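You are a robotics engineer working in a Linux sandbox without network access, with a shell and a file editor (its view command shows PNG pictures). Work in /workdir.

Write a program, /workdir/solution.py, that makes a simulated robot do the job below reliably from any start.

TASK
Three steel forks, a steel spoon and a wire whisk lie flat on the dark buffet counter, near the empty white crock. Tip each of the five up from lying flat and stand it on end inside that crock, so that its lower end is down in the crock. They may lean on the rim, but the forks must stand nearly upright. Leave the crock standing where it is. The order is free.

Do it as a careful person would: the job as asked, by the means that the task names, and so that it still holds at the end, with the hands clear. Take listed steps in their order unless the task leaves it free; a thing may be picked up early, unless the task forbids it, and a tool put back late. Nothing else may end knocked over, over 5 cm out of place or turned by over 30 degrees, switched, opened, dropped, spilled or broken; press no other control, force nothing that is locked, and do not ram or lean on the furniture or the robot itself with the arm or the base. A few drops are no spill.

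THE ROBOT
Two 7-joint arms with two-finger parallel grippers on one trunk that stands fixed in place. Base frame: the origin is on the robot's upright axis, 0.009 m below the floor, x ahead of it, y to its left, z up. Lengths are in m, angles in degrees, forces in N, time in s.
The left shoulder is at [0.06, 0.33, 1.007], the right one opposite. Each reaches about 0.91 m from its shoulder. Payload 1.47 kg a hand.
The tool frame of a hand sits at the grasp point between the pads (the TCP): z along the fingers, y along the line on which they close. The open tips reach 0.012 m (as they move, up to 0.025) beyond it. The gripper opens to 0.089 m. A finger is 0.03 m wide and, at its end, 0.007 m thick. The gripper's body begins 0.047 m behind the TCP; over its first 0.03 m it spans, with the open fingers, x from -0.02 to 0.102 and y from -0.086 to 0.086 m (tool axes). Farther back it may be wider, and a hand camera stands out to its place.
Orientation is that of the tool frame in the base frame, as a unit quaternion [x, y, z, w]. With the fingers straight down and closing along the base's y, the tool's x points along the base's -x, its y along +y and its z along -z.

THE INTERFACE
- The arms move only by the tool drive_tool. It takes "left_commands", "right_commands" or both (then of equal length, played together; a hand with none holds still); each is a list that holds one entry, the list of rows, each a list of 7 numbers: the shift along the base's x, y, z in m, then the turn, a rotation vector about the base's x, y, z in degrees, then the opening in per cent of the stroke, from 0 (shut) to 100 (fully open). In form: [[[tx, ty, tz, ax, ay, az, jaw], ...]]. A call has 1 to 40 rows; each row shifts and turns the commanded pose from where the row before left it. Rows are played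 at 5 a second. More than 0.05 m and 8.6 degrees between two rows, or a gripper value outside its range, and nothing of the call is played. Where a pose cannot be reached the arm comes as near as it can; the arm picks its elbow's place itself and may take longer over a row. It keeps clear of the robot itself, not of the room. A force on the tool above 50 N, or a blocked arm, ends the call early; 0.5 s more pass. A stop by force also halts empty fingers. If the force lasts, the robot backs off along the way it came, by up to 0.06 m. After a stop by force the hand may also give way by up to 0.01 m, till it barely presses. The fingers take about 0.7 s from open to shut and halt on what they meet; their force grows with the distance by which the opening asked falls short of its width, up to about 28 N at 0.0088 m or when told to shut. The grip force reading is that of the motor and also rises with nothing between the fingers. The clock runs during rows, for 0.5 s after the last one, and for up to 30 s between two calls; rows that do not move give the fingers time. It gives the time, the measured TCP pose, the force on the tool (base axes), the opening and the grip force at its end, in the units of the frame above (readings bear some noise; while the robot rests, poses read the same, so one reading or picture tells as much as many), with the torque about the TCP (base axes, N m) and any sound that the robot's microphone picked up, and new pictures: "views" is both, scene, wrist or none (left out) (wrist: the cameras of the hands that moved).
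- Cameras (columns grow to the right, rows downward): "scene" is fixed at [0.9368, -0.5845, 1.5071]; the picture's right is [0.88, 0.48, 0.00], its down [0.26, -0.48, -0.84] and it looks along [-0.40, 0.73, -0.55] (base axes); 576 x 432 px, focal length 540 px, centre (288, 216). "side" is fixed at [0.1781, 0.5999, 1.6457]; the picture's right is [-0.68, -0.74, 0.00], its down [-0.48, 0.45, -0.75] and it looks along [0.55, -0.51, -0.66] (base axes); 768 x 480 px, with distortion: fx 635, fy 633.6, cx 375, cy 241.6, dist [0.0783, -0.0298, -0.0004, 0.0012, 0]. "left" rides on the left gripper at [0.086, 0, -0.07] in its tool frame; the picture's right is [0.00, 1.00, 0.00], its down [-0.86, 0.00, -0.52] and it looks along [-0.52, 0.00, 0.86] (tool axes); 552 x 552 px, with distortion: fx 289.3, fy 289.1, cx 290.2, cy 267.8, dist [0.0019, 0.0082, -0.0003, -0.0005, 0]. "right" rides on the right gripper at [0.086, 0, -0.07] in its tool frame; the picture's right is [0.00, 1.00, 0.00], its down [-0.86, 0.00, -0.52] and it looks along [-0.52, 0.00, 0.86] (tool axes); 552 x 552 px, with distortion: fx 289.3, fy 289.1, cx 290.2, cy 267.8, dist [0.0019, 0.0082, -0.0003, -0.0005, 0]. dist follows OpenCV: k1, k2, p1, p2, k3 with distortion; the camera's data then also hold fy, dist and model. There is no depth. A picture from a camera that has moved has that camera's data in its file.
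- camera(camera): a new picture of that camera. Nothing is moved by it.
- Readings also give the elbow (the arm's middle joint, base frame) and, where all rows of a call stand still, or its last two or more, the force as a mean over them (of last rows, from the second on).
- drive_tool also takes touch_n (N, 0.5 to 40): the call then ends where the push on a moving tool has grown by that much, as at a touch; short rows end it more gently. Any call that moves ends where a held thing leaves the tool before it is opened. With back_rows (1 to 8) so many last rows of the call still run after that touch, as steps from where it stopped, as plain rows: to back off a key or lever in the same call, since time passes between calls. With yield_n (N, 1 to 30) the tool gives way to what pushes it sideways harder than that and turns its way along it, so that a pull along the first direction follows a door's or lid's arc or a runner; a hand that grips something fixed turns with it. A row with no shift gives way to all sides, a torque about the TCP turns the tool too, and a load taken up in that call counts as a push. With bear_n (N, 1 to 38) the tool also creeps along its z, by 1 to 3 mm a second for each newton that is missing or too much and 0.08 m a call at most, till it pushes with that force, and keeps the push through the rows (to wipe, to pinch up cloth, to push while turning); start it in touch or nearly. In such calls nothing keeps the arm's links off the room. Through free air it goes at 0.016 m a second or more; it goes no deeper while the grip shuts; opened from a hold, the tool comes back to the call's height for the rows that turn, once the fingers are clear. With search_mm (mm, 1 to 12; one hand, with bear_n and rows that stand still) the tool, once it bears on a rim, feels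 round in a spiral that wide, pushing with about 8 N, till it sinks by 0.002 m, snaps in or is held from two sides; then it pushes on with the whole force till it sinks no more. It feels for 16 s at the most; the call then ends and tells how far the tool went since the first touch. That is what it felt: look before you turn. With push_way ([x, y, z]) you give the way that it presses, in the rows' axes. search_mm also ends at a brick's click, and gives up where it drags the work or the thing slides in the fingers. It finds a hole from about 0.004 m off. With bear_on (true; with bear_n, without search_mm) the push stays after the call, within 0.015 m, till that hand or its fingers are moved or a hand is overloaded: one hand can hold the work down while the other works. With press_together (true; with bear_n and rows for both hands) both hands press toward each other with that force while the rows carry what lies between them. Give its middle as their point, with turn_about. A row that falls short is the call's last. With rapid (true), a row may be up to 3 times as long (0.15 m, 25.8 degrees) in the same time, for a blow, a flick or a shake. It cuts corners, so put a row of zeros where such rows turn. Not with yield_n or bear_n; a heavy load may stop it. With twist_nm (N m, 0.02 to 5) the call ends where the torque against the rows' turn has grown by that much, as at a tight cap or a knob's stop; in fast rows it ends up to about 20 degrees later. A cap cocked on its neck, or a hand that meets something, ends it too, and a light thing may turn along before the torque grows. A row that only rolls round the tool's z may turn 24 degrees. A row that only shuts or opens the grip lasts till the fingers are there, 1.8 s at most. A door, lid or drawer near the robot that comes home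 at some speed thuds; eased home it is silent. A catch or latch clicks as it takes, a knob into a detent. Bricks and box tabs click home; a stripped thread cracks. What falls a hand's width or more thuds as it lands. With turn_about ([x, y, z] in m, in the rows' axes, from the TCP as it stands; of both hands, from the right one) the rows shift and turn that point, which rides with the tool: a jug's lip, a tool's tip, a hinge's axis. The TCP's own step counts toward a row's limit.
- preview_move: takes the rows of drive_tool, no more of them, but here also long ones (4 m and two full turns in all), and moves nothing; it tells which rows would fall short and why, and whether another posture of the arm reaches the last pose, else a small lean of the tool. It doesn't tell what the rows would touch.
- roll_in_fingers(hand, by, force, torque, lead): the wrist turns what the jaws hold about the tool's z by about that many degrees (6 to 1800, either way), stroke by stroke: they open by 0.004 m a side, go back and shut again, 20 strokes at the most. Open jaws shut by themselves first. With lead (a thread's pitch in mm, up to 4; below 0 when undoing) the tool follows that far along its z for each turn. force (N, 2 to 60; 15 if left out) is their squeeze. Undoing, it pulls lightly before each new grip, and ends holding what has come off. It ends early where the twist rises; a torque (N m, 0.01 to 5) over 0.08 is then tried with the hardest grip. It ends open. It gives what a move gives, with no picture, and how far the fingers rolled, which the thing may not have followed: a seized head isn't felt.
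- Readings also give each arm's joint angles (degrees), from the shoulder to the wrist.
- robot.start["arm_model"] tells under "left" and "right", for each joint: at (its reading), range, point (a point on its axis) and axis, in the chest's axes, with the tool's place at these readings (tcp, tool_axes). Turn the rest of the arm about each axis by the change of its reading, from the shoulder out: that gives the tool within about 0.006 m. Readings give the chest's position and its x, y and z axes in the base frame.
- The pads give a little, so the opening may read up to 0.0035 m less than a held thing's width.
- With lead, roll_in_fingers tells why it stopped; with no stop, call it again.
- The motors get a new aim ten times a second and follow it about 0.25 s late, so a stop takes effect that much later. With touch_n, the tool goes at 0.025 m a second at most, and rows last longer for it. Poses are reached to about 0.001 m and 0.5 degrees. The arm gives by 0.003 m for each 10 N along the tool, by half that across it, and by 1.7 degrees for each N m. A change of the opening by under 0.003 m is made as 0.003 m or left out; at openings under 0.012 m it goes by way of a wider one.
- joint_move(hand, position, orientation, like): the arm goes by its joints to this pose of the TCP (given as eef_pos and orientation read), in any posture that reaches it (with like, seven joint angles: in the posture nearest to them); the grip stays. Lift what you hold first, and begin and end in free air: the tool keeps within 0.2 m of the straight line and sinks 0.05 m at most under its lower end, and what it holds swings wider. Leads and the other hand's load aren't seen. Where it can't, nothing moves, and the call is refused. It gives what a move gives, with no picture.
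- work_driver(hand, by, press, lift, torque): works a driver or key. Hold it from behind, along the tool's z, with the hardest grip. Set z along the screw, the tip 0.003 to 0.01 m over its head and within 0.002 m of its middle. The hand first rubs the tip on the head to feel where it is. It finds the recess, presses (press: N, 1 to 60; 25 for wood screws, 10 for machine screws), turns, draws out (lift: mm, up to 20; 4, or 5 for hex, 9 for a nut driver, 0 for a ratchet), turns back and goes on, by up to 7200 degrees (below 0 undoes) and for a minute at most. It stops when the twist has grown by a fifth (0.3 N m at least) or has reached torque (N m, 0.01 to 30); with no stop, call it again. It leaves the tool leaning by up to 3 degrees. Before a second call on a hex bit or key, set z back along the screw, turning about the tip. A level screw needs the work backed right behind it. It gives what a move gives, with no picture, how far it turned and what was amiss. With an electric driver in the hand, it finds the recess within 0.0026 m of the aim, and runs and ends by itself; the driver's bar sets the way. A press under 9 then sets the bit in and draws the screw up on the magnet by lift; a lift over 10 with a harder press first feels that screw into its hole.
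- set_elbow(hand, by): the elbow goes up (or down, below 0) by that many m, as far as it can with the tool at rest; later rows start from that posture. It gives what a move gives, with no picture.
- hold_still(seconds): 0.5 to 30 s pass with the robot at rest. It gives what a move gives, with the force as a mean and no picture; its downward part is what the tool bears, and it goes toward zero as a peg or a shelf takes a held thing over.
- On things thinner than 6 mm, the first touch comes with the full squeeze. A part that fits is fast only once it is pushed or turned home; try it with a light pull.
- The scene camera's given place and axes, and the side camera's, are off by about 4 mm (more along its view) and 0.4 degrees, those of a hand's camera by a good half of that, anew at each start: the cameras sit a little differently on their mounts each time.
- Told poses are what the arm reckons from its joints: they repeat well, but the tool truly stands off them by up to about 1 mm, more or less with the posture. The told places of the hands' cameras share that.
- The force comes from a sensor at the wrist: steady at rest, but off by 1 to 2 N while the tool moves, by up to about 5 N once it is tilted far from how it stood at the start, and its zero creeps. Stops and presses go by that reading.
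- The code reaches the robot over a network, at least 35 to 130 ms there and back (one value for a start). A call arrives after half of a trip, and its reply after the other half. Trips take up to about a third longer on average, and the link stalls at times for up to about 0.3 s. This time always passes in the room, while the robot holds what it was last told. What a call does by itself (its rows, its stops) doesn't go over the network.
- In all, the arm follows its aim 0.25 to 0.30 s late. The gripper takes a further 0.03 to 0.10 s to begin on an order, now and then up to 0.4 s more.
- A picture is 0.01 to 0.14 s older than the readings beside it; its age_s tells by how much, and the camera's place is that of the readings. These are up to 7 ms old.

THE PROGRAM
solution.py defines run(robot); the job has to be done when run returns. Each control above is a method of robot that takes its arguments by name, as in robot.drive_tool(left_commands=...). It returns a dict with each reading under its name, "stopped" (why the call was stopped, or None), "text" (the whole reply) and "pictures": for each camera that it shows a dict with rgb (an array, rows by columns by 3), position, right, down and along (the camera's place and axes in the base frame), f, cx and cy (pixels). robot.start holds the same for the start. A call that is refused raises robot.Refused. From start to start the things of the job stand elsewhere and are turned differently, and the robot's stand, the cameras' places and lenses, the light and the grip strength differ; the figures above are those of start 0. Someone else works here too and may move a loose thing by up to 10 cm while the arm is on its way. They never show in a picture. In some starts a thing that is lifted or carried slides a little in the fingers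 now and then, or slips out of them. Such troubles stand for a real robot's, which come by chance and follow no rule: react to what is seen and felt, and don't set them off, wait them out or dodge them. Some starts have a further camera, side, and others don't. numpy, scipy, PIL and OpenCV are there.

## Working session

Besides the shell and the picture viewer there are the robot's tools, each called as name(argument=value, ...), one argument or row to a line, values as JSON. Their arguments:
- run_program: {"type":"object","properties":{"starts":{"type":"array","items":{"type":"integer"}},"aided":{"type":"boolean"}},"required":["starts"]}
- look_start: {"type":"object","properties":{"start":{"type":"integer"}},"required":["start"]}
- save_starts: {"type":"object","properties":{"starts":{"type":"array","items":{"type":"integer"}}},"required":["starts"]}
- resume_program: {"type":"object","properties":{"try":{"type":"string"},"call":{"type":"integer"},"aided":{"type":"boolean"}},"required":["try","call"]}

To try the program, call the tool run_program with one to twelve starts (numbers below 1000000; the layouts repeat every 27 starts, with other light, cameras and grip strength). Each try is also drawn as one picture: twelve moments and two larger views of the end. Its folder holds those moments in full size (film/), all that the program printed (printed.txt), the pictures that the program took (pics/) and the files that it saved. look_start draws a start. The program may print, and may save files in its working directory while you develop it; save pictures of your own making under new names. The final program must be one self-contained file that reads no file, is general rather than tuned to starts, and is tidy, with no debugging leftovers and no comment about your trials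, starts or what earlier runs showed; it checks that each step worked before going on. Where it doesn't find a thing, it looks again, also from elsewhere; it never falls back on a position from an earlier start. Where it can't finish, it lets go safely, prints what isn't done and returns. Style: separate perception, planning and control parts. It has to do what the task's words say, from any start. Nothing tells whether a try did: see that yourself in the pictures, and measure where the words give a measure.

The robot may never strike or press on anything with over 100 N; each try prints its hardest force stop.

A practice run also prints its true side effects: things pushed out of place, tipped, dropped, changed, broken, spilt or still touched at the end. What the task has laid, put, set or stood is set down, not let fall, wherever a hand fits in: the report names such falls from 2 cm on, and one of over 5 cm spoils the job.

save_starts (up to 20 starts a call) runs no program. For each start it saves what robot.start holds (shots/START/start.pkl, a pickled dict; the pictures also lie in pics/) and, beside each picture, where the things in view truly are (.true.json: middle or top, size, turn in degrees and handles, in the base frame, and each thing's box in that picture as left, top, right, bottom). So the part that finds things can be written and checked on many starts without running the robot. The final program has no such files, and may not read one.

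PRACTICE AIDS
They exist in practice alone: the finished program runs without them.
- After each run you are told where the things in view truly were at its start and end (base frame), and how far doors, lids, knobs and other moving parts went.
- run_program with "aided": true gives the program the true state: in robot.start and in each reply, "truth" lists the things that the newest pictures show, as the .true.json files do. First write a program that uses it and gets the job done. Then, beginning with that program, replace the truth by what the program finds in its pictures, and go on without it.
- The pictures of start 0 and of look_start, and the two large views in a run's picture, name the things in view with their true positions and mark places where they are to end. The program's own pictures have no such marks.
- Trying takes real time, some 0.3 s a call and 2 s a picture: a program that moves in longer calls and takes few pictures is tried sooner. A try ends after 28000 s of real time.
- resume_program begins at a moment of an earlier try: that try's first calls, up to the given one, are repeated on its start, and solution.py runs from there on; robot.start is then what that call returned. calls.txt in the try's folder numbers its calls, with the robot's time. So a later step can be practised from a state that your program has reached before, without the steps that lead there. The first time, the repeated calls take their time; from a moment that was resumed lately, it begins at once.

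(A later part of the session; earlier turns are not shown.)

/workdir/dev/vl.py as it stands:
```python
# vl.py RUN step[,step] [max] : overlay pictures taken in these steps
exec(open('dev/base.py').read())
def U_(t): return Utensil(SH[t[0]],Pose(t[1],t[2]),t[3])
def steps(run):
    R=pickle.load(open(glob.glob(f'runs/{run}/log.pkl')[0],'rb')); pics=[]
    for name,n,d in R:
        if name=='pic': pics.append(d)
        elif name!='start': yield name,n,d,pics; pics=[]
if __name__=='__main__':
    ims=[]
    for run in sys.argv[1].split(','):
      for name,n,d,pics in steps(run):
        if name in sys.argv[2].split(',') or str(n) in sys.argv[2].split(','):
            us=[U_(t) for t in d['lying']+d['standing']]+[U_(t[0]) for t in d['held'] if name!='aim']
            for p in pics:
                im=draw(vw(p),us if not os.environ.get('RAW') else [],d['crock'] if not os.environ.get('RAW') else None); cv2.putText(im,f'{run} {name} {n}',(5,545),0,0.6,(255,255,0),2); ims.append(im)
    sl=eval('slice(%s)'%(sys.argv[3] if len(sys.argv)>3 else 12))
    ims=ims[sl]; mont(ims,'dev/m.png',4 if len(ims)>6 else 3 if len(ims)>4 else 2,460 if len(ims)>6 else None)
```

```bash
cd /workdir && cat src/e_kin.py src/f_plan.py
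```

```text
# ======================================================================================
# Planning
# ======================================================================================

class Kinematics:
    """Forward and inverse kinematics of one arm, for many postures at once (radians)."""

    def __init__(self, start, side):
        model = start["arm_model"][side]
        chest, axes = np.array(start["chest position"]), np.array(start["chest axes"])
        self.at = np.radians(model["at"])
        low, high = np.array(model["range"]).T
        self.low = np.radians(np.maximum(low + 10, [-180, -180, -180, -180, -115, -52, -180]))
        self.high = np.radians(np.minimum(high - 10, [180, 180, 180, 180, 115, 180, 180]))
        self.points = chest + np.array(model["point"]) @ axes
        self.axes = np.array(model["axis"]) @ axes
        self.axes /= np.linalg.norm(self.axes, axis=1, keepdims=True)
        self.tcp = chest + np.array(model["tcp"]) @ axes
        self.tool = Rot.from_matrix((np.array(model["tool_axes"]) @ axes).T).as_matrix()
        self.shoulder = self.points[0]
        self.cross = np.array([np.cross(np.eye(3), a) for a in self.axes])

    def forward(self, q):
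        """TCP places, tool axes, joint places and joint axes for the postures q (n x 7)."""
        turn, shift = np.tile(np.eye(3), (len(q), 1, 1)), np.zeros((len(q), 3))
        points, axes = [], []
        for point, axis, k, angle in zip(self.points, self.axes, self.cross, (q - self.at).T):
            points.append(turn @ point + shift)
            axes.append(turn @ axis)
            angle = angle[:, None, None]
            turn = turn @ (np.eye(3) + np.sin(angle) * k + (1 - np.cos(angle)) * (k @ k))
            shift = points[-1] - turn @ point
        return turn @ self.tcp + shift, turn @ self.tool, np.stack(points, 1), np.stack(axes, 1)

    def tools(self, q):
        return [Pose(*tool) for tool in zip(*self.forward(np.array(q))[:2])]

    def forearms(self, q):
        """For each posture: the arm from the elbow to the wrist, as rows of x, y, z and radius."""
        return [np.column_stack([np.linspace(joints[3], joints[5], 5), [0.065] * 5]) for joints in self.forward(q)[2]]

    def descend(self, q, place, turn, steps, relax=0.0, lever=0.25):
        """Damped least squares toward a pose; relax draws the elbow up, lever weighs the turn."""
        for step in range(steps + 1):
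            tcp, tool, points, axes = self.forward(q)
            twist = Rot.from_matrix(turn @ tool.transpose(0, 2, 1)).as_rotvec()
            error = np.hstack([place - tcp, lever * twist])
            if step == steps:
                return q, np.linalg.norm(error, axis=1)
            jac = np.concatenate([np.cross(axes, tcp[:, None] - points), lever * axes], 2)
            wish = -relax * (step < steps - 6) * self.strain_slope(q)
            rest = error - np.einsum("nji,nj->ni", jac, wish)
            normal = jac.transpose(0, 2, 1) @ jac + 2e-4 * np.eye(6)
            change = wish + (jac @ np.linalg.solve(normal, rest[..., None]))[..., 0]
            change /= np.maximum(1, np.abs(change).max(1, keepdims=True) / 0.4)
            q = np.clip(q + change, self.low, self.high)

    EASE = np.array([0.0, 0.0, 0.6, 0.0, 0.25, 0.0, 0.0])

    def overshoot(self, q):
        return q - np.clip(q, self.low + 0.3, self.high - 0.3)

    def strain(self, q):
        return (self.EASE * q**2 + 4 * self.overshoot(q)**2).sum(-1)

    def strain_slope(self, q):
        return self.EASE * q + 4 * self.overshoot(q)

    def postures(self, place, turn):
        """Postures that reach the pose, the easiest first."""
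        d = place - self.shoulder
        heading = np.arctan2(d[1], d[0]) * np.sign(self.axes[0][2])
        seeds = np.array([[heading, 0.3, 0, 1.8, q5, 0.5, q7] for q5 in (-1, 0, 1) for q7 in (-2.2, 0, 2.2)])
        q, error = self.descend(seeds, place, turn, 40, 0.3)
        q = q[error < 5e-4]
        return q[np.argsort(self.strain(q))]


def hand_balls(opening):
    """The gripper as rows of x, y, z and radius in the tool's axes."""
    pad, tip = opening / 2, 0.025 - 1.6 * opening ** 2
    balls = [(0.09, 0, -0.08, 0.026), (0.06, 0, -0.115, 0.02), (-0.043, 0, -0.098, 0.023)]
    balls += [(0, 0, z, 0.042) for z in (-0.11, -0.15, -0.19, -0.23, -0.27)]
    for side in (-1, 1):
        balls += [(x, side * (pad + 0.004), tip - 0.004, 0.004) for x in (-0.011, 0, 0.011)]
        balls += [(x, side * (pad + 0.006), z, 0.006) for x in (-0.009, 0.009) for z in (0.006, -0.01)]
        balls += [(0, side * (pad + 0.016), -0.03, 0.016), (0, side * (0.035 + pad / 2), -0.055, 0.02),
                  (0, side * 0.02, -0.075, 0.034)]
    return np.array(balls)


def utensil_balls(utensil):
    """The utensil as rows of x, y, z and radius."""
    if utensil.shape is WHISK:
        x = WHISK.stations(24)
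        return np.column_stack([utensil.at(x), WHISK.half_width(x)])
    points = utensil.pose(outline(utensil.shape, 20)[0])
    return np.column_stack([points, np.full(len(points), 0.0015)])


def carried(balls, pose):
    return np.column_stack([pose(balls[:, :3]), balls[:, 3]])


# The buffet's other things may stand anywhere in these boxes: their low and high corners,
# reckoned from the crock into the counter, to the left and up.
SURROUNDINGS = np.array([[(0.125, -1, 0.1), (1, 1, 1)],  # cereal dispensers
                         [(-1, 0.4, -1), (1, 1, 0.34)],  # milk jug, fruit bowl and chafing dish
                         [(0, -1, -1), (1, -0.16, 0.2)],  # toaster
                         [(-0.29, -1, -1), (-0.03, -0.21, 0.03)],  # bread board
                         [(-0.17, -1, -1), (-0.05, -0.25, 0.1)]])  # loaves


@dataclass
class Scene:
    """What is known of the room."""
    counter: Pose
    crock: np.ndarray
    lying: list
    standing: list
    idle_hand: np.ndarray

    def gap(self, balls, lying=True, give=0.0):
        """The least gap between these balls and the things of the scene; utensils may give a little."""
        centres, radii = balls[:, :3], balls[:, 3]
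        x, y, z = (centres - self.crock).T
        beside = np.maximum(np.hypot(x, y) - CROCK_RADIUS, CROCK_BORE - np.hypot(x, y))
        gaps = [np.hypot(beside.clip(0), (z - CROCK_HEIGHT).clip(0))]
        others = np.vstack([self.idle_hand] + [utensil_balls(u) for u in self.standing + self.lying * lying])
        gaps.append((cdist(centres, others[:, :3]) - others[:, 3]).min(1) + give)
        return (np.min(gaps + [z] * lying, 0) - radii).min()

    def room(self, balls):
        """How far these balls keep out of the surroundings; below zero if they reach in."""
        places = ((balls[:, :3] - self.crock) @ self.counter.turn)[:, None]
        return (np.maximum(SURROUNDINGS[:, 0] - places, places - SURROUNDINGS[:, 1]).max(2) - balls[:, 3:]).min()


@dataclass
class Grasp:
    tool: Pose  # where the fingers shut
    held: Utensil  # in the tool's axes
    station: float  # where along the utensil the fingers hold it
    opening: float
    grounded: bool = False  # the fingertips shut along the counter
    posture: np.ndarray = None  # with the tool at HOVER above its pose

    @property
    def foot(self):
        """The station of the end that goes down."""
        return self.held.shape.x[0 if self.held.shape is WHISK else -1]

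    @property
    def width(self):
        return 2 * self.held.shape.half_width(self.station)

    @property
    def by_wires(self):
        return self.held.shape is WHISK and self.station > 0

    @property
    def slack(self):
        """How much wider the fingers open to let go in the crock."""
        return 0.025 if self.by_wires else 0.007

    def balls(self):
        return np.vstack([hand_balls(self.width), utensil_balls(self.held)])


@dataclass
class Insertion:
    way_in: list  # tool poses from above the rim to the crock's floor
    way_over: list  # from there toward the rim
    way_out: list
    standing: Utensil  # as it comes to rest
    posture: np.ndarray  # at the first pose
    cost: float


HOVER = 0.06
SAME_POSTURE = 2.0  # no joint differs by more between postures with the wrist wound the same way
FINGER_CORNER = np.array([-0.015, 0.0, 0.024])
BRINK = -0.045  # the station of a fork or spoon that is laid on the counter's edge
# Where on the rim each kind leans, by choice: bearings from the far side toward the left.
RESTS = {SPOON: (-45, -65, -25, 60, -110, 180), WHISK: (45, 65, 20, 0, -45),
         FORK: (125, -125, 180, 137, -137, 170, -170, 112, -112, 155, -155)}
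# How far from there its foot is set.
RUNS = {SPOON: 0.027, WHISK: 0.037, FORK: 0.023}


class Planner:
    """Chooses grasps, places in the crock and ways between them that one arm can do."""

    def __init__(self, kinematics, scene):
        self.arm, self.scene = kinematics, scene
        self.random, self.variety = np.random.default_rng(0), 0.0

    @property
    def outward(self):
        return heading_of(self.scene.crock - self.arm.shoulder)

    def ranked(self, choices):
        """Orders pairs of cost and choice; with some variety a choice that failed is not repeated."""
        return [choice for _, choice in sorted(choices, key=lambda c: c[0] + self.variety * self.random.random())]

    def posture_for(self, poses, near, within=np.inf):
        """A posture for the first pose from which the arm can follow the others, or None."""
        first = self.arm.postures(poses[0].place, poses[0].turn)
        roomy = np.array([self.scene.room(forearm) for forearm in self.arm.forearms(first)]) > 0
        elbow_up = np.abs(first[:, 2]) < 0.6 + 0.25 * self.variety
        first = first[roomy & elbow_up & (np.abs(first - near).max(1) < within)]
        q, cost = first, self.arm.strain(first) + 0.1 * ((first - near) ** 2).sum(1)
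        for pose in poses[1:] if len(first) else []:
            after, error = self.arm.descend(q, pose.place, pose.turn, 15)
            q, cost = after, cost + np.where(error < 5e-4, self.arm.strain(after) / len(poses), np.inf)
        return first[cost.argmin()] if np.isfinite(cost).any() else None

    def tip_grasps(self, utensil, ways, tilts, stations, height=0.0):
        """The fingertips go down to that height on both sides of the utensil; first choices first."""
        for way, tilt, skew, station in itertools.product(ways, tilts, (0, -15, 15, -30, 30), stations):
            heading = heading_of(utensil.pose.turn[:, 0]) + way
            spot = utensil.pose([station, 0, height - FINGER_CORNER[0] * np.sin(np.radians(tilt))])
            square, tool = (Pose(spot - FINGER_CORNER[2] * turn[:, 2], turn)
                            for turn in (tool_turn(heading, tilt), tool_turn(heading + skew, tilt)))
            opening = 2 * utensil.shape.half_width(station) + 0.021 + abs(skew) / 2000
            cost = abs(wrap(heading - self.outward)) / 120 + tilts.index(tilt) / 3 + abs(skew) / 8
            yield (cost + 2 * stations.index(station),
                   Grasp(tool, Utensil(utensil.shape, square.inverse() @ utensil.pose), station, opening, not height))

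    def round_grasps(self, whisk, ways, cants, stations):
        """The fingers come down round the whisk, and may lean to either side of it; first choices first."""
        axis = whisk.pose.turn[:, 0]
        for way, tilt, cant, station in itertools.product(ways, range(-20, 31, 10), cants, stations):
            heading = heading_of(axis) + way
            turn = spin(axis, cant) @ tool_turn(heading, tilt)
            tool = Pose(whisk.at(station) - 0.008 * turn[:, 2], turn)
            opening = 2 * WHISK.half_width(station + 0.015) + 0.02
            balls = carried(hand_balls(opening), tool)
            tool = tool.moved(max(0, whisk.pose.place[2] - (balls[:, 2] - balls[:, 3]).min()) * UP)
            cost = abs(wrap(heading - self.outward)) / 90 + abs(tilt) / 20 + (cant / 10) ** 2 + stations.index(station)
            yield cost + 1.3, Grasp(tool, Utensil(WHISK, tool.inverse() @ whisk.pose), station, opening)

    def middle_grasps(self, utensil):
        """Grasps near the point of balance, where forks and spoons also arch up from the counter."""
        if utensil.shape is WHISK:
            return self.round_grasps(utensil, (0, 180), range(-45, 46, 15), (-0.05, -0.08))
        return self.tip_grasps(utensil, (0, 180), (0, 20, 35, 50), (-0.002, 0.018))

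    def handle_grasps(self, utensil):
        """The pads take the whole end of a handle that stands out over the counter's edge."""
        station = utensil.shape.x[0] + 0.011
        for tilt in (45, 38, 30):
            turn = tool_turn(heading_of(utensil.pose.turn[:, 0]), tilt)
            tool = Pose(utensil.pose([station, 0, -0.01]) - turn @ FINGER_CORNER, turn)
            yield -tilt / 10, Grasp(tool, Utensil(utensil.shape, tool.inverse() @ utensil.pose), station, 0.036)

    def whisk_grasps(self, whisk):
        """The fingers slant onto the top of the handle from over the wires, or take the cone of wires."""
        yield from self.tip_grasps(whisk, (180,), (38, 32), (-0.036,), 0.009)
        yield from self.round_grasps(whisk, (0,), range(-16, 17, 8), (0.04, 0.07))

    def around(self, utensil):
        """The scene with every other utensil as an obstacle, even close to the counter."""
        others = [u for u in self.scene.standing + self.scene.lying if u is not utensil]
        return replace(self.scene, lying=[], standing=others)

    def roomy(self, balls, utensil=None, margin=0.01):
        """Whether these balls keep that margin from everything but the counter and that utensil."""
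        return min(self.around(utensil).gap(balls, False), self.scene.room(balls)) > margin

    def doable(self, choices, utensil, near):
        """Those of the grasps that the open hand can come down to, the best first."""
        def intrusion(grasp):
            return max(0, 0.005 - self.scene.room(carried(hand_balls(grasp.opening), grasp.tool)))

        others = self.around(utensil)
        for grasp in self.ranked((cost + intrusion(grasp) / 0.005, grasp) for cost, grasp in choices):
            poses = [grasp.tool.moved(HOVER * UP), grasp.tool]
            above, down = (carried(hand_balls(grasp.opening), pose) for pose in poses)
            if min(others.room(above) + 0.005, others.gap(above, False), others.gap(down, False)) > 0.001:
                grasp.posture = self.posture_for(poses, near)
                if grasp.posture is not None:
                    yield grasp

    def overhangs(self, utensil):
        """Whether the handle stands out far enough for the fingers to pass the counter's edge."""
        end, brink = self.scene.counter.inverse()(utensil.at(np.array([utensil.shape.x[0], BRINK])))[:, 0]
        return end < -0.028 and brink - end > 0.03

    def end_grasp(self, utensil, near, pose=None):
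        """The best grasp to stand the utensil in the crock with, as it lies or from that pose; or None."""
        laid = Utensil(utensil.shape, pose or utensil.pose)
        if laid.shape is not WHISK and not self.overhangs(laid):
            return None
        choices = self.whisk_grasps(laid) if laid.shape is WHISK else self.handle_grasps(laid)
        plans = ((self.insertion(grasp, grasp.posture), grasp) for grasp in self.doable(choices, utensil, near))
        found = list(itertools.islice((pair for pair in plans if pair[0]), 1 if laid.shape is WHISK else 3))
        return min(found, key=lambda pair: pair[0].cost)[1] if found else None

    def brink_poses(self, utensil):
        """Places for a fork or spoon with its handle out over the counter's edge."""
        counter = self.scene.counter
        for left, swing in itertools.product(np.arange(-0.18, 0.31, 0.02), (0, -15, 15)):
            turn = spin(UP, swing) @ counter.turn
            pose = Pose(counter([0, left, 0]) - BRINK * turn[:, 0], turn)
            yield np.linalg.norm(pose.place - utensil.pose.place) / 0.05 + abs(left) / 0.15 + abs(swing) / 15, pose

    def lengthwise_poses(self, whisk):
        """Places for the whisk at which it points toward the arm or away from it."""
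        counter = self.scene.counter
        for inland, left, swing in itertools.product((0.13, 0.16), (0.14, 0.18, 0.22, 0.26), (0, 25, -25, 180, 155, -155)):
            pose = Pose(counter([inland, left, 0]), spin(UP, swing) @ counter.turn)
            yield np.linalg.norm(pose.place - whisk.pose.place) / 0.05 + abs(whisk.pose.twist_to(pose)[2]) / 40, pose

    def handier_poses(self, utensil):
        """Places on the counter that are nearer to the arm than where the utensil lies."""
        reach = np.linalg.norm(utensil.pose.place - self.arm.shoulder)
        for inland, left in itertools.product((0.005, 0.045), np.arange(-0.15, 0.28, 0.03)):
            place = self.scene.counter([utensil.shape.x[-1] + inland, left, 0])
            if np.linalg.norm(place - self.arm.shoulder) < reach - 0.03:
                yield np.linalg.norm(place - self.arm.shoulder) / 0.03, Pose(place, utensil.pose.turn)

    def transfer(self, utensil, near):
        """The grasps with which the utensil is taken up and laid where its end is easier to take, or None."""
        grasps = list(itertools.islice(self.doable(self.middle_grasps(utensil), utensil, near), 6))
        ready = self.lengthwise_poses(utensil) if utensil.shape is WHISK else self.brink_poses(utensil)
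        for choices, final in ((ready, True), (self.handier_poses(utensil), False)):
            for pose in self.ranked(choices):
                if not self.roomy(utensil_balls(Utensil(utensil.shape, pose)), utensil, 0.02):
                    continue
                for grasp in grasps:
                    laid = replace(grasp, tool=pose @ grasp.held.pose.inverse())
                    if any(self.doable([(0, laid)], utensil, grasp.posture)):
                        if not final or self.end_grasp(utensil, laid.posture, pose):
                            return grasp, laid
                        break
        return None

    def next_step(self, near):
        """The utensil to take next, its grasp and, unless it goes into the crock, where to lay it; or None."""
        lying = self.ranked((WANTED.index(u.shape) * 5 - self.overhangs(u), u) for u in self.scene.lying)
        due = [u for u in lying if u.shape is lying[0].shape]
        in_the_way = [u for u in lying if u not in due and u.shape is not WHISK and not self.overhangs(u)]
        for to_stand, to_move in ((due, due + in_the_way), (lying, [])):
            for utensil in to_stand:
                grasp = self.end_grasp(utensil, near)
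                if grasp:
                    return utensil, grasp, None
            for utensil in to_move:
                grasps = self.transfer(utensil, near)
                if grasps:
                    return utensil, *grasps
        return None

    @staticmethod
    def upright(grasp, foot, heading, toward=0.0, lean=0.0):
        """The tool's pose with the utensil on that foot, leaning that way, and the fingers on that heading."""
        low, high = grasp.held.at(grasp.foot), grasp.held.at(-grasp.foot)
        turn = Rot.align_vectors([UP, level(heading)], [unit(high - low), UP], [1e4, 1])[0].as_matrix()
        turn = spin(level(toward + 90), lean) @ turn
        return Pose(foot - turn @ low, turn)

    def resting_lean(self, grasp, foot, heading, toward):
        """How far the utensil leans that way until it touches the crock's wall."""
        balls = carried(utensil_balls(grasp.held), self.upright(grasp, np.zeros(3), heading))
        leans = np.arange(0, 40, 0.25)
        x, y, z = (balls[:, :3] @ spin(level(toward + 90), -leans) + foot - self.scene.crock).T
        touching = (np.hypot(x, y) + balls[:, 3:] > CROCK_BORE) & (z < CROCK_HEIGHT + 0.004)
        return leans[touching.any(0).argmax()]

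    def stances(self, grasp):
        """Ways for the held utensil to stand: its foot, the fingers' heading, the way it leans, the
        share of that lean through which the fingers guide it, and how far others may have to give."""
        shape = grasp.held.shape
        face = heading_of((self.upright(grasp, np.zeros(3), 0) @ grasp.held.pose).turn[:, 2])
        for (rank, bearing), heading in itertools.product(enumerate(RESTS[shape]), range(-50, 51, 10)):
            askew = 0 if grasp.by_wires else wrap(2 * (heading + face - bearing)) / 2
            toward = self.outward + bearing + askew * (shape is not SPOON)  # only the spoon rolls on its foot
            foot = self.at_crock(*CROCK_BORE * level(bearing)[:2], CROCK_FLOOR)
            foot = foot - (RUNS[shape] + 0.007 * abs(np.tan(np.radians(toward - self.outward - bearing)))) * level(toward)
            for guided, give in itertools.product((0.75, 0.55), (0, 0.004, 0.008)):
                cost = rank + abs(askew) / 20 + abs(heading) / 30 + 3 * (1 - guided) + give / 0.0005
                if abs(askew) <= 40:
                    yield cost, (cost, foot, self.outward + heading, toward, guided, give)

    def insertion(self, grasp, near, within=np.inf):
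        """The best way to stand the held utensil in a free place in the crock, or None."""
        def clear(balls, poses, margin):
            swept = np.vstack([carried(balls, pose) for pose in poses])
            return min(self.scene.gap(swept, False, give), self.scene.room(swept)) > margin

        out_of_reach = set()
        for cost, foot, heading, toward, guided, give in self.ranked(self.stances(grasp)):
            lean = self.resting_lean(grasp, foot, heading, toward)
            way_over = [self.upright(grasp, foot, heading, toward, share * guided * lean) for share in (0.3, 0.65, 1)]
            back = way_over[-1].moved(-0.06 * way_over[-1].turn[:, 2])
            way_out = [back, back.moved(0.04 * UP - 0.04 * level(self.outward))]
            if not (clear(utensil_balls(grasp.held), way_over, 0.001)
                    and clear(hand_balls(grasp.width + grasp.slack), way_over[-1:] + way_out, 0.003)):
                continue
            for tilt_back in (0, 8, 16):
                way_in = [self.upright(grasp, foot + (CROCK_HEIGHT + 0.01) * UP, heading, self.outward, -tilt_back),
                          self.upright(grasp, foot + 0.06 * UP, heading), way_over[0].moved(0.012 * UP), way_over[0]]
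                if (*foot, heading, tilt_back) not in out_of_reach and clear(grasp.balls(), way_in, 0.002):
                    posture = self.posture_for(way_in + way_over[-1:] + way_out, near, within)
                    if posture is not None:
                        self.dbg = np.round([heading_of(foot + 0.02 * level(toward) - self.scene.crock) - self.outward, heading - self.outward, lean, 100 * guided, tilt_back, 1e3 * give]).astype(int).tolist()
                        rest = self.upright(grasp, foot, heading, toward, lean) @ grasp.held.pose
                        return Insertion(way_in, way_over[1:], way_out, Utensil(grasp.held.shape, rest), posture, cost)
                    out_of_reach.add((*foot, heading, tilt_back))
        return None

    def at_crock(self, ahead, left, up):
        return self.scene.crock + spin(UP, self.outward) @ [ahead, left, up]

    def tipping_poses(self, grasp, heading):
        """Poses with the held utensil on end just over the counter, near where it lay."""
        ahead, left, _ = (grasp.tool(grasp.held.pose.place) - self.scene.crock) @ spin(UP, self.outward)
        if grasp.by_wires:  # the counter bears the handle meanwhile, or it would turn in the fingers
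            feet = [self.at_crock(ahead - back, side, 0.007) for side in (left, 0.16) for back in (0.02, 0.06, -0.02, 0.1)]
            return [self.upright(grasp, foot, heading, heading, lean) for lean in (15, 30) for foot in feet]
        feet = [self.at_crock(ahead, side, up)
                for up in (0.03, 0.075) for ahead in (-0.12, -0.16) for side in (np.clip(left, -0.08, 0.15), -0.08)]
        return [self.upright(grasp, foot, heading + veer) for foot in feet for veer in (0, -25, 25)]

    def peering_poses(self, left):
        """Poses from which the hand's camera looks over the rim into the crock."""
        return [Pose(self.at_crock(ahead, left, up), tool_turn(self.outward - 200 * left, tilt))
                for ahead in (-0.14, -0.18) for up in (0.22, 0.27) for tilt in (55, 45)]

    def sweep(self, postures, balls):
        """For each posture: the middle of the hand's load on the plan, and its lowest height."""
        centres = np.array([tool(balls[:, :3]) for tool in self.arm.tools(postures)])
        return np.column_stack([centres[..., :2].mean(1), (centres[..., 2] - balls[:, 3]).min(1)])

    def passable(self, way, balls):
        """Whether the load and the forearm keep clear all the way, or as clear as at its ends."""
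        def gaps(postures):
            for tool, forearm in zip(self.arm.tools(postures), self.arm.forearms(postures)):
                moving = np.vstack([carried(balls, tool), forearm])
                yield self.scene.gap(moving), self.scene.room(moving)

        margins = np.min([(0.015, 0.015), *gaps(way[[0, -1]])], 0) - 0.003
        return all((pair > margins).all() for pair in gaps(way))

    def routes(self, start, goal, balls):
        """Ways, as rows of postures, that lead to the goal without touching anything.

        The joints turn evenly while the middle of the hand's load goes straight and its lowest
        point changes height evenly; where that is blocked the way bulges up, aside or toward the robot.
        """
        straight = np.linspace(*self.sweep([start, goal], balls), 25)
        bulges = itertools.product((0, -0.05, -0.1, -0.16), (0, 0.06, -0.06, 0.12, -0.12), (0, 0.03, 0.08, 0.15))
        for bulge in sorted(bulges, key=np.linalg.norm):
            way = np.linspace(start, goal, len(straight))
            wanted = straight + np.outer(np.sin(np.linspace(0, np.pi, len(way))), spin(UP, self.outward) @ bulge)
            for _ in range(3):
                tcp, turn = self.arm.forward(way)[:2]
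                way[1:-1] = self.arm.descend(way, tcp + wanted - self.sweep(way, balls), turn, 4, lever=0.05)[0][1:-1]
            if self.passable(way, balls):
                yield way

    def stops(self, way, balls):
        """As few postures of the way as keep to it when the joints turn evenly from one to the next."""
        wanted = self.sweep(way, balls)
        for count in range(len(way), 1, -1):
            leg = np.linspace(way[0], way[count - 1], count)
            if (np.abs(self.sweep(leg, balls) - wanted[:count]) < [0.1, 0.1, 0.02]).all() and self.passable(leg, balls):
                break
        return [leg[-1]] + (self.stops(way[count - 1:], balls) if count < len(way) else [])
```

```bash
cd /workdir && cat src/g_act.py; ls src dev
```

```text
# ======================================================================================
# Control
# ======================================================================================

class Trouble(Exception):
    """A step did not work."""


class Arm:
    STROKE = 0.0887

    def __init__(self, robot, side):
        self.robot, self.side, self.reply, self.jaw = robot, side, robot.start, 100.0
        self.kinematics = Kinematics(robot.start, side)
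        self.camera_rise = 0.0  # makes heights that are seen agree with those that are felt

    @property
    def tool(self):
        return Pose(np.array(self.reply[f"{self.side}_eef_pos"]),
                    Rot.from_quat(self.reply[f"{self.side}_orientation"]).as_matrix())

    @property
    def posture(self):
        return np.radians(self.reply[f"{self.side}_joint angles"])

    @property
    def width(self):
        return self.reply[f"{self.side}_grip_width"]

    @property
    def holding(self):
        return self.jaw == 0 and self.width > 0.002

    def play(self, rows, **options):
        """Plays the rows; gives the reason if they were stopped."""
        for first in range(0, len(rows), 40):
            chunk = np.array(rows[first:first + 40], float).tolist()
            self.reply = self.robot.drive_tool(**{f"{self.side}_commands": [chunk]}, **options)
            if self.reply["stopped"]:
                break
        return self.reply["stopped"]

    def drive(self, poses, step=0.015, **options):
        """Goes straight from pose to pose; gives the reason if it was stopped."""
        rows = []
        for start, end in zip([self.tool] + poses, poses):
            shift, twist = end.place - start.place, start.twist_to(end)
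            count = int(max(np.linalg.norm(shift) / step, np.linalg.norm(twist) / 5)) + 1
            rows += [[*shift / count, *twist / count, self.jaw]] * count
        return self.play(rows, **options)

    def set_opening(self, opening, settle=0, **options):
        before, self.jaw = self.jaw, min(100.0, 100 * opening / self.STROKE)
        self.play([[0] * 6 + [jaw] for jaw in [before] * settle + [self.jaw] * 3], **options)

    def glide(self, way):
        """Takes the tool along the way, easing in and out; gives False, unmoved, if the arm would fall short."""
        poses = [self.tool] + self.kinematics.tools(way[1:])
        lengths = np.cumsum([0] + [np.linalg.norm([*(b.place - a.place) / 0.035, *a.twist_to(b) / 8]) + 1e-6
                                   for a, b in zip(poses, poses[1:])])
        speeds = np.convolve(np.ones(int(lengths[-1]) + 1), np.ones(4))
        marks = np.append(0, np.cumsum(speeds)) / speeds.sum() * lengths[-1] * (1 - 1e-9)
        places = interp1d(lengths, [pose.place for pose in poses], axis=0)(marks)
        turns = Slerp(lengths, Rot.from_matrix([pose.turn for pose in poses]))(marks)

        def rows(kept):
            twists = (turns[kept[1:]] * turns[kept[:-1]].inv()).as_rotvec(degrees=True)
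            return np.column_stack([np.diff(places[kept], axis=0), twists, np.full(len(twists), self.jaw)]).tolist()

        sketch = rows(np.linspace(0, len(marks) - 1, min(len(marks), 41)).round().astype(int))
        if f"{self.side} hand would fall short" in self.robot.preview_move(**{f"{self.side}_commands": [sketch]}):
            return False
        stopped = self.play(rows(np.arange(len(marks))))
        if stopped or np.linalg.norm(self.tool.place - places[-1]) > 0.01:
            raise Trouble(stopped or "the arm fell short")
        return True

    def swing(self, postures):
        """Goes by the joints from posture to posture; gives False if one of them is refused."""
        for posture, tool in zip(postures, self.kinematics.tools(postures)):
            try:
                self.reply = self.robot.joint_move(hand=self.side, position=tool.place.tolist(),
                                                   orientation=Rot.from_matrix(tool.turn).as_quat().tolist(),
                                                   like=np.degrees(posture).tolist())
            except self.robot.Refused:
                return False
            if self.reply["stopped"]:
                raise Trouble(self.reply["stopped"])
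        return True

    def lookout(self, inward):
        """A pose high before the shoulder, clear of the counter, looking that far inward."""
        shoulder = self.kinematics.shoulder
        return Pose(shoulder + [0.39, 0, 0.27], tool_turn(-np.sign(shoulder[1]) * inward, 45))

    def swing_to(self, pose):
        """Goes to a pose well clear of everything, in an easy posture."""
        postures = self.kinematics.postures(pose.place, pose.turn)
        if not any(self.swing([posture]) for posture in postures):
            raise Trouble(f"the {self.side} arm does not reach its lookout")

    def view(self):
        self.play([[0] * 6 + [self.jaw]], views="wrist")
        view = View(self.reply["pictures"][self.side], self.tool, self.width)
        view.origin[2] += self.camera_rise
        return view


class Job:
    """Stands the utensils in the crock with one arm, while the other one watches from the side."""

    def __init__(self, robot):
        self.robot = robot
        self.arms = [Arm(robot, "left"), Arm(robot, "right")]
        self.arm = self.watcher = self.scene = self.planner = None
        self.sighting = None  # where the watching hand's camera sees the crock
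        self.inside = []  # the latest views into the crock
        self.touched = False  # the counter's height has been felt

    def locate_crock(self):
        views = [View(self.robot.start["pictures"]["scene"])]
        for inward in (20, -15, 50):
            for arm in self.arms:
                arm.swing_to(arm.lookout(inward))
                views.append(arm.view())
            crock = find_crock(views)
            if crock is not None:
                return crock
        raise Trouble("the crock was not found")

    def take_up_stations(self):
        crock = self.locate_crock()
        self.arm, self.watcher = sorted(self.arms, key=lambda arm: np.linalg.norm(arm.kinematics.shoulder - crock))
        ahead = heading_of(crock)
        side = np.sign(self.watcher.kinematics.shoulder[1])
        self.watcher.swing_to(Pose(crock + spin(UP, ahead) @ [-0.33, side * 0.4, 0.42], tool_turn(ahead - side * 55, 65)))
        self.scene = Scene(Pose(crock - 0.25 * level(ahead), spin(UP, ahead)), crock, [], [],
                           carried(hand_balls(Arm.STROKE) + [0, 0, 0, 0.04], self.watcher.tool))
        self.planner = Planner(self.arm.kinematics, self.scene)
        self.sighting, _ = fit_crock([self.watcher.view()], crock, 0.01)

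    def travel(self, poses, grasp=None, like=None):
        """Goes through free air to the first of these poses that it finds a way to.

        Gliding is gentler to a load; going by the joints also brings the elbow back into place.
        """
        arm, planner = self.arm, self.planner
        balls = hand_balls(arm.width) if grasp is None else grasp.balls()
        poses = [pose for pose in poses if planner.roomy(carried(balls, pose))] or poses[:1]
        for gliding, pose in itertools.product((like is not None, like is None), poses):
            goal = planner.posture_for([pose], *((arm.posture,) if like is None else (like, SAME_POSTURE)))
            ways = [] if goal is None else planner.routes(arm.posture, goal, balls)
            for way in itertools.islice(ways, 4 if gliding else 1):
                if arm.glide(way) if gliding else arm.swing(planner.stops(way, balls)):
                    return
        raise Trouble("no free way was found for the arm")

    def withdraw(self):
        """Takes the hand up and back from the counter, and the arm into an easy posture."""
        tool, lookout = self.arm.tool, self.arm.lookout(0)
        try:
            self.travel([lookout])
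        except Trouble:
            self.arm.drive([tool.moved(0.04 * UP - 0.04 * tool.turn[:, 2]), Pose(lookout.place, tool.turn)], 0.03)
            self.arm.swing_to(lookout)

    def check_crock(self, watched):
        """Follows the crock if the watching hand sees it moved; gives whether it stands where it was."""
        shift = crock_shift(watched, self.sighting)
        for place in [self.sighting, self.scene.crock, *(u.pose.place for u in self.scene.standing),
                      *(view.origin for view in self.inside)]:
            place += shift
        self.crock_dbg = np.round(shift * 1e3, 1)
        return not shift.any()

    def look_over(self, shift=0.0):
        """Views of the counter from three places, shifted that far to the left."""
        self.arm.set_opening(Arm.STROKE)
        views = []
        for left, tilt in ((0.2, 38), (0.0, 48), (-0.16, 38)):
            turn = tool_turn(self.planner.outward, tilt)
            self.travel([Pose(self.scene.counter([-back, left + shift, 0.22]), turn) for back in (0.02, 0.07, 0.12)])
            views.append(self.arm.view())
        self.check_crock(self.watcher.view())
        return views

    def map_scene(self):
        """Finds the crock closely, the counter's edge and the utensils, and looks into the empty crock."""
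        scene, views = self.scene, self.look_over()
        scene.crock, _ = fit_crock(views, scene.crock, 0.01)
        scene.counter = find_counter(views, scene.crock)
        scene.lying = find_utensils(views, scene.counter, [], WANTED)
        self.look_inside()

    def survey(self, shift):
        """Finds anew what lies on the counter; that may be a utensil that did not stay in the crock."""
        scene = self.scene
        scene.lying = find_utensils(self.look_over(shift), scene.counter, scene.lying, self.missing())
        if len(scene.lying + scene.standing) > len(WANTED):
            scene.standing = [utensil for utensil in scene.standing if utensil.score > 0]

    def missing(self):
        """The kinds of the utensils that have not been seen standing in the crock."""
        done = Counter(utensil.shape for utensil in self.scene.standing if utensil.score > 0) if self.scene else {}
        return list((Counter(WANTED) - Counter(done)).elements())

    def correct_heights(self, rise):
        """Moves all that has been seen up or down to where the counter was felt."""
        self.touched, self.arm.camera_rise = True, rise
        for place in [self.scene.crock, self.scene.counter.place, *(u.pose.place for u in self.scene.lying),
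                      *(view.origin for view in self.inside)]:
            place[2] += rise

    def aim(self, utensil, grasp):
        """Brings the open fingers close over the utensil and corrects the grasp by a last look."""
        self.travel([grasp.tool.moved(HOVER * UP)], like=grasp.posture)
        if utensil.shape is not WHISK:
            self.arm.set_opening(grasp.opening)
            if self.arm.drive([grasp.tool.moved(0.03 * UP)], touch_n=5):
                raise Trouble("something is in the way of the fingers")
        seen = fit_utensil(utensil, [self.arm.view()], LYING)
        self.aimed = seen.score
        if seen.score < 0.45 or np.linalg.norm(seen.pose.place - utensil.pose.place) > 0.02:
            raise Trouble(f"the {utensil.shape.name} is no longer where it was")
        if utensil.shape is WHISK:
            self.arm.set_opening(grasp.opening)
        seen.pose.place[2] = utensil.pose.place[2]
        grasp.tool = seen.pose @ utensil.pose.inverse() @ grasp.tool
        utensil.pose = seen.pose

    def pinch(self, grasp):
        """Feels for the counter on both sides of the utensil and shuts the fingers along it."""
        over = grasp.tool.moved(0.7 * (self.arm.tool.place - grasp.tool.place) * UP)
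        touch = (self.arm.drive([over, grasp.tool.moved(0.009 * UP)], 0.003, touch_n=3)
                 or self.arm.drive([grasp.tool.moved(-0.02 * UP)], 0.001, touch_n=1.5))
        above = self.arm.tool.place[2] - grasp.tool.place[2]
        if not touch or above > (0.005 if self.touched else 0.01):
            raise Trouble("the fingers did not come down on the counter")
        if not self.touched:
            self.correct_heights(above)
        self.arm.set_opening(0, settle=3, bear_n=2)

    def clasp(self, grasp):
        """Lowers the fingers round the whisk or a handle's free end, and shuts them."""
        over = grasp.tool.moved(0.9 * (self.arm.tool.place - grasp.tool.place) * UP)
        if self.arm.drive([over, grasp.tool], touch_n=3):
            if self.arm.tool.place[2] > grasp.tool.place[2] + 0.006:
                raise Trouble("the fingers came down on something")
            self.arm.drive([self.arm.tool.moved(0.003 * UP)])
        self.arm.set_opening(0)

    def pick(self, utensil, grasp):
        try:
            self.aim(utensil, grasp)
            (self.pinch if grasp.grounded else self.clasp)(grasp)
            grasp.tool = self.arm.tool
            self.arm.drive([grasp.tool.moved(0.004 * UP)], 0.002)
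            if not self.arm.holding or self.arm.width > grasp.width + 0.02:
                self.arm.set_opening(grasp.opening)
                raise Trouble(f"the fingers missed the {utensil.shape.name}")
        except Trouble:
            self.arm.drive([self.arm.tool.moved(0.04 * UP)])
            raise
        self.scene.lying.remove(utensil)
        if not grasp.by_wires and self.arm.drive([grasp.tool.moved(0.03 * UP)], 0.008):
            raise Trouble(f"the {utensil.shape.name} did not come up with the fingers")

    def lay(self, grasp):
        """Lays the held utensil on the counter, with the tool at the grasp's pose."""
        self.travel([grasp.tool.moved(0.03 * UP)], grasp, grasp.posture)
        self.arm.drive([grasp.tool], 0.004, touch_n=2.5)
        laid = grasp.tool @ grasp.held.pose
        place = np.append(laid.place[:2], self.scene.crock[2])
        self.scene.lying.append(Utensil(grasp.held.shape, Pose(place, spin(UP, heading_of(laid.turn[:, 0])))))
        self.arm.set_opening(grasp.opening)
        self.arm.drive([grasp.tool.moved(HOVER * UP)])

    def shift(self, utensil, grasp, laid):
        """Moves the utensil to another place on the counter."""
        self.pick(utensil, grasp)
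        laid.tool.place[2] = grasp.tool.place[2]
        self.lay(laid)

    def inspect(self, grasp):
        """Checks the hold and the crock's place; gives whether both are still as they were."""
        watched = self.watcher.view()
        steady = self.check_crock(watched)
        if grasp.by_wires:
            before, tool = grasp.held, self.arm.tool
            seen = fit_hanging_whisk(Utensil(WHISK, tool @ before.pose), [self.arm.view(), watched], grasp.station)
            if np.linalg.norm(seen.at(grasp.foot) - tool(before.at(grasp.foot))) > 0.008 and seen.score > 0.35:
                grasp.held, steady = Utensil(WHISK, tool.inverse() @ seen.pose, seen.score), False
        if not self.arm.holding:
            raise Trouble(f"the {grasp.held.shape.name} slipped out of the fingers")
        return steady

    def plan_insertion(self, grasp, within=np.inf):
        plan = self.planner.insertion(grasp, self.arm.posture, within)
        if plan is None:
            raise Trouble("no free place was found in the crock")
        return plan

    def lower(self, plan):
        """Sets the utensil on the crock's floor and leans it over; backs out and gives False if blocked."""
        lowest = plan.way_in[-1]
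        if not self.arm.drive(plan.way_in[1:-1], 0.005, touch_n=2):
            self.arm.drive([lowest.moved(-0.012 * UP)], 0.001, touch_n=1.5)
        self.higher = higher = self.arm.tool.place[2] - lowest.place[2] + 0.0015
        if self.arm.holding and higher < 0.018:
            self.arm.drive([self.arm.tool.moved(0.0015 * UP)])
            self.arm.drive([pose.moved(higher * UP) for pose in plan.way_over], 0.002, touch_n=1.2)
            return True
        passed = [pose for pose in plan.way_in[1:] if pose.place[2] > self.arm.tool.place[2]]
        self.arm.drive(passed[::-1] + plan.way_in[:1], 0.01)
        return False

    def stand(self, utensil, grasp):
        """Takes the utensil by its end, tips it up and stands it in the crock."""
        self.pick(utensil, grasp)
        plan = self.plan_insertion(grasp)
        self.travel(self.planner.tipping_poses(grasp, heading_of(plan.way_in[0].turn[:, 2])), grasp, plan.posture)
        for attempt in range(5):
            self.travel(plan.way_in[:1], grasp, plan.posture)
            if self.inspect(grasp) or attempt >= 2:
                if self.lower(plan):
                    self.arm.set_opening(self.arm.width + grasp.slack)
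                    self.arm.drive(plan.way_out, 0.01)
                if not self.arm.holding:
                    return self.confirm(plan.standing)
                self.planner.variety += 2
            plan = self.plan_insertion(grasp, SAME_POSTURE)
        raise Trouble("the way into the crock is blocked")

    def look_inside(self):
        self.arm.set_opening(Arm.STROKE)
        views = []
        for left in (0.07, -0.07):
            self.travel(self.planner.peering_poses(left))
            views.append(self.arm.view())
        self.inside = views

    def confirm(self, expected):
        """Looks from two sides whether the utensil stands in the crock as it was meant to."""
        self.scene.standing.append(expected)
        earlier = self.inside
        self.look_inside()
        if expected.shape is WHISK:
            seen = find_standing_whisk(self.inside, self.scene.crock)
        else:
            seen = find_standing_flatware(expected, self.inside, earlier)
        self.stood = seen and (round(seen.score, 2), np.round(1e3 * (seen.at(0.0) - expected.at(0.0))))
        if seen is None:
            raise Trouble(f"the {expected.shape.name} is not seen standing where it was set")
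        self.scene.standing[-1] = seen

    def advance(self):
        """Does the next step; if it fails with the utensil in hand, lays that back where it was."""
        step = self.planner.next_step(self.arm.posture)
        if step is None:
            raise Trouble("nothing that is left can be taken")
        utensil, grasp, laid = step
        try:
            if laid:
                self.shift(utensil, grasp, laid)
            else:
                self.stand(utensil, grasp)
        finally:
            if self.arm.holding:
                self.lay(grasp)

    def let_go(self):
        """Sets a held thing down on whatever is under it."""
        if self.arm.holding:
            self.arm.drive([self.arm.tool.moved(-0.3 * UP)], 0.005, touch_n=2)
            self.arm.set_opening(self.arm.width + 0.02)

    def work(self):
        self.take_up_stations()
        self.map_scene()
        failures = 0
        for _ in range(40):
            if not self.missing() or failures > 5:
                break
            try:
                if failures:
                    self.let_go()
                    if failures > 1:
                        self.withdraw()
                    self.survey((0.0, 0.06, -0.06)[(failures - 1) % 3])
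                self.planner.variety = 2 * max(0, failures - 1)
                self.advance()
                failures = 0
            except (Trouble, self.robot.Refused) as trouble:
                print(f"Looking again: {trouble}")
                failures += 1
        self.let_go()
        self.withdraw()


def run(robot):
    job = Job(robot)
    try:
        job.work()
    except (Trouble, robot.Refused) as trouble:
        print(f"Stopped: {trouble}")
    for shape in job.missing():
        print(f"Not done: a {shape.name} is not known to stand in the crock")
    if not job.missing():
        print("All five stand in the crock")
dev:
b.sh
base.py
cam.py
ce.py
crop.py
crop2.py
e1.py
e2.py
e3.py
e4.py
e5.py
e6.py
ed.py
ev1.py
ev2.py
g.sh
h.py
j1.py
kin.py
l.sh
lib0.py
m.png
mont.py
p.sh
p0.py
p1.py
pl.py
prof.py
rp.py
sh.py
src_v1
src_v2
src_v3
st.py
summ.py
t1.py
t2.py
t3.py
t4.py
t5.py
t6.py
v1.py
v2.py
v3.py
v4.py
vl.py
z_log.py

src:
a_head.py
b_see.py
c_find.py
e_kin.py
f_plan.py
g_act.py
```

```bash
cd /workdir && cat dev/ce.py dev/pl.py dev/z_log.py dev/g.sh; ls runs | tr '\n' ' '
```

```text
exec(open('dev/vl.py').read().split("if __name__")[0])
def first(run):
    s=[x for x in steps(run) if x[0] in('survey','map_scene')][0]; P=s[3]
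    side=min(('left','right'),key=lambda n:abs({'left':.33,'right':-.33}[n]-s[2]['crock'][1]))
    mine=[vw(p) for p in P if p['side']==side]; other=[vw(p) for p in P if p['side']!=side]
    return s[2],mine,other
if __name__=='__main__':
    ims=[]
    for run in sys.argv[1:]:
        d,M,O=first(run); h=heading_of(d['counter'][1][:,0]); g=plan_grid(d['crock'],h,-0.4,-0.02,0.35)[::-1,::-1]
        e=(d['crock']-d['counter'][0])@level(h)
        for v in M[1:4]+O[-1:]:
            im=cv2.remap(v.rgb*v.clear[...,None],v.project(g).astype(np.float32),None,cv2.INTER_LINEAR); im=cv2.resize(im,None,fx=1.6,fy=1.6)
            r=int((e-0.02)/CELL*1.6); im[r,:25]=(255,0,0); im[r,-25:]=(255,0,0); ims.append(im)
    mont(ims,'dev/m.png',4,None)
exec(open('dev/base.py').read())
def load(s):
    d=pickle.load(open(f'shots/{s}/start.pkl','rb')); T={}
    for f in glob.glob(f'shots/{s}/pics/*.true.json'):
        for t in json.load(open(f))['things']: T[(t['name'],tuple(t.get('centre',())))]=t
    T=list(T.values()); C,U=truths(T)
    h=[-3,-3,-3,-2,-39,-5,-4,7,-47,6,-4,5,-3,-3,-51,6,6,6,4,6,6,-4,-5,-1,-4,6,0][s%27]
    k=min((Kinematics(d,n) for n in('left','right')),key=lambda k:np.linalg.norm(k.shoulder-C))
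    U.sort(key=lambda u:[SPOON,WHISK,FORK].index(u.shape))
    return Planner(k,Scene(Pose(C-0.25*level(h),spin(UP,h)),C,U,[],np.array([[9,9,9,0.1]])))
def gd(P,g):
    x=g.tool.turn[:,0]
    return f'hd {wrap(heading_of(x)-P.outward):.0f} tl {np.degrees(np.arcsin(x[2])):.0f} j7 {np.degrees(g.posture[6]):.0f}'
def sim(P,verbose=True):
    sc=P.scene; near=P.arm.postures(sc.counter.place+0.22*UP,tool_turn(P.outward,45))[0]; out=[]
    for step in range(20):
        if not sc.lying: break
        t=time.time(); act=None
        first=[u for u in sc.lying if u.shape is sc.lying[0].shape]
        for kind,us in (('s',first),('t',sc.lying),('s',sc.lying[len(first):])):
            for u in us:
                if kind=='s': act=P.end_grasp(u,near)
                elif u in first or (u.shape is not WHISK and not P.overhangs(u)): act=P.transfer(u,near)
                if act: break
            if act: break
        if not act: out.append('NONE '+' '.join(u.shape.name for u in sc.lying)); break
        if kind=='t':
            old=u.pose; u.pose=act[1].tool@act[1].held.pose
            out.append(f'{u.shape.name[0]}[{gd(P,act[0])} > {np.degrees(act[1].posture[6]):.0f} d{np.linalg.norm(old.place-u.pose.place):.2f}]' if verbose else f'{u.shape.name[0]}>{np.linalg.norm(old.place-u.pose.place)*100:.0f}')
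        else:
            sc.lying.remove(u); I=P.insertion(act,act.posture)
            out.append(f'{"C" if act.by_wires else u.shape.name[0].upper()}{np.degrees(np.arcsin(act.tool.turn[2,0])):.0f}{P.dbg}'.replace(' ',''))
            sc.standing.append(I.standing)
        if time.time()-t>8: out[-1]+=f'({time.time()-t:.0f}s)'
    return out
if __name__=='__main__':
  for s in (map(int,sys.argv[1:]) if sys.argv[1:] else range(27)):
    P=load(s); print(s,*sim(P,False),flush=True)

# ---- dev logging ----
import pickle, traceback, time
_REC=[]; _T={}
def _truth():
    T=_T.get('t',[]); return '; '.join(f"{t['name'][:2]} {t['centre']} y{t['yaw']:.0f} t{t['tilt']} {t['foot_top_z']}" for t in T if t['name'] in('fork','spoon','whisk') and (t['tilt']>2 or t['foot_top_z'][1]>0.93))
class _Spy:
    def __init__(s,r): s.r=r; s.start=r.start; s.Refused=r.Refused
    def __getattr__(s,n):
        def f(**k):
            try: r=getattr(s.r,n)(**k)
            except s.Refused as e: print('# REFUSED',n,e); raise
            _T['n']=_T.get('n',0)+1
            if 'truth' in r: _T['t']=r['truth']
            side=k.get('hand') or k.get('camera') or ('left' if 'left_commands' in k else 'right')
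            if r.get('pictures'): r['side']=side; _REC.append(('pic',_T['n'],r))
            if side+'_eef_pos' in r: print('     ',_T['n'],n[:5],side[0],{a:b for a,b in k.items() if a in('touch_n','bear_n','views')},'t',r['time'],r[side+'_eef_pos'],'F',r[side+'_force'],'w',r[side+'_grip_width'],'q',np.round(r[side+'_joint angles']).astype(int).tolist(),np.round(np.array(k['like'])-r[side+'_joint angles']).astype(int).tolist() if 'like' in k and np.abs(np.array(k['like'])-r[side+'_joint angles']).max()>3 else '',(r['stopped'] or '')[:90])
            if n=='preview_move' and 'every row' not in r['text']: print('# PREVIEW',r['text'][:300].replace('\n',' '))
            if 'leant' in r['text']: print('# LEANT',[l for l in r['text'].split('\n') if 'leant' in l])
            now={f"{t['name'][:2]} {t['centre']} y{t['yaw']:.0f} t{t['tilt']}" for t in _T.get('t',[]) if t['name'] in('fork','spoon','whisk','cutlery crock')}
            if now-_T.get('old',set()): print('      0      >','; '.join(now-_T.get('old',set())))
            _T['old']=now|{o for o in _T.get('old',set()) if o.endswith('t0')}
            return r
        return f
def _wrap(cls,name,after=None):
    old=getattr(cls,name)
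    def new(self,*a,**k):
        try:
            r=old(self,*a,**k)
        finally:
            if cls is Job: _REC.append((name,_T.get('n'),_state(self,a)))
        if after: print('#',name,after(self,r,*a).replace('array','').replace('np.float64','').replace('np.float32','').replace('(','').replace(')','').replace('.,','').replace('.]',']'))
        return r
    setattr(cls,name,new)
def _u(u): return (u.shape.name,u.pose.place.copy(),u.pose.turn.copy(),u.score)
def _state(j,a):
    s=j.scene; g=[x for x in a if isinstance(x,Grasp)]
    return dict(crock=s.crock.copy(),counter=(s.counter.place.copy(),s.counter.turn),lying=[_u(u) for u in s.lying],standing=[_u(u) for u in s.standing],held=[(_u(Utensil(x.held.shape,j.arm.tool@x.held.pose,x.held.score)),x.station) for x in g],truth=_T.get('t'),outward=j.planner.outward,q=j.arm.posture)
def _err(u):
    c=u.pose([0,0,0.027 if u.shape is WHISK else 0.007]); T=[t for t in _T.get('t',[]) if t['name']==u.shape.name]
    if not T: return ''
    t=min(T,key=lambda t:np.linalg.norm(t['centre']-c)); return f"{np.round(1e3*(c-t['centre'])).astype(int)} t{t['tilt']}"
def _d(u): return f"{u.shape.name[0]} {np.round(u.pose.place,3).tolist()} {heading_of(u.pose.turn[:,0]):.0f} s{u.score:.2f}"
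for _n in('survey','map_scene'): _wrap(Job,_n,lambda j,r,*a:f"crock {np.round(j.scene.crock,4)} edge {np.round(j.scene.counter.inverse()(j.scene.crock)[0],3)} {heading_of(j.scene.counter.turn[:,0]):.0f} "+' | '.join(map(_d,j.scene.lying)))
_wrap(Job,'aim'); _wrap(Job,'advance')
def _pk(j,r,u,g): _T['held']=g.held.pose; return f"{_d(u)} aim {j.aimed:.2f} st {g.station:.3f} w {j.arm.width} {_err(Utensil(u.shape,j.arm.tool@g.held.pose))}"
_wrap(Job,'pick',_pk)
def _in(j,r,g):
    d=_T['held'].inverse()@g.held.pose; c=g.held.shape.spine(g.station)
    return f"{r} crock {j.crock_dbg} score {g.held.score:.2f} shift {np.round((d(c)-c)*1000)} turn {np.round(Rot.from_matrix(d.turn).as_rotvec(degrees=True))} err {_err(Utensil(g.held.shape,j.arm.tool@g.held.pose))}"
_wrap(Job,'inspect',_in)
_wrap(Job,'confirm',lambda j,r,*a:f"{j.planner.dbg} dz {1e3*j.higher:.0f} {j.stood} "+' | '.join(u.shape.name[0]+_err(u) for u in j.scene.standing))
def run(robot):
    spy=_Spy(robot); _REC.append(('start',0,robot.start))
    try: _run(spy)
    except Exception: print('# CRASH',traceback.format_exc())
    pickle.dump(_REC,open('log.pkl','wb'))
    print('\n'*3000)
#!/bin/bash
# g.sh RUN  -> summary lines
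for d in /workdir/runs/$1*; do echo "== $(basename $d)"; grep -v '^      [0-9]' $d/printed.txt | grep -v '^$' | grep -v '^# pick' | grep -v '^# inspect True crock \[0. 0. 0\]' | cut -c1-${2:-220}; done
003_start0 004_start9 005_start11 006_start11 007_start9 008_start19 009_start19 010_start54 010_start55 010_start56 010_start58 010_start59 010_start62 010_start67 010_start68 010_start71 010_start72 010_start77 010_start79 011_start0 011_start16 011_start4 011_start9 012_start0 012_start1 012_start16 012_start4 013_start0 014_start0 014_start16 014_start9 015_start0 015_start16 016_start0 016_start3 017_start0 017_start3 018_start0 018_start16 018_start4 019_start0 019_start10 019_start16 019_start2 019_start5 019_start6 019_start7 019_start8 020_start0 020_start16 020_start2 020_start5 020_start6 020_start8 021_start0 022_start0 022_start5 022_start6 022_start8 023_start0 024_start1 024_start12 024_start14 024_start3 024_start4 024_start9 
```

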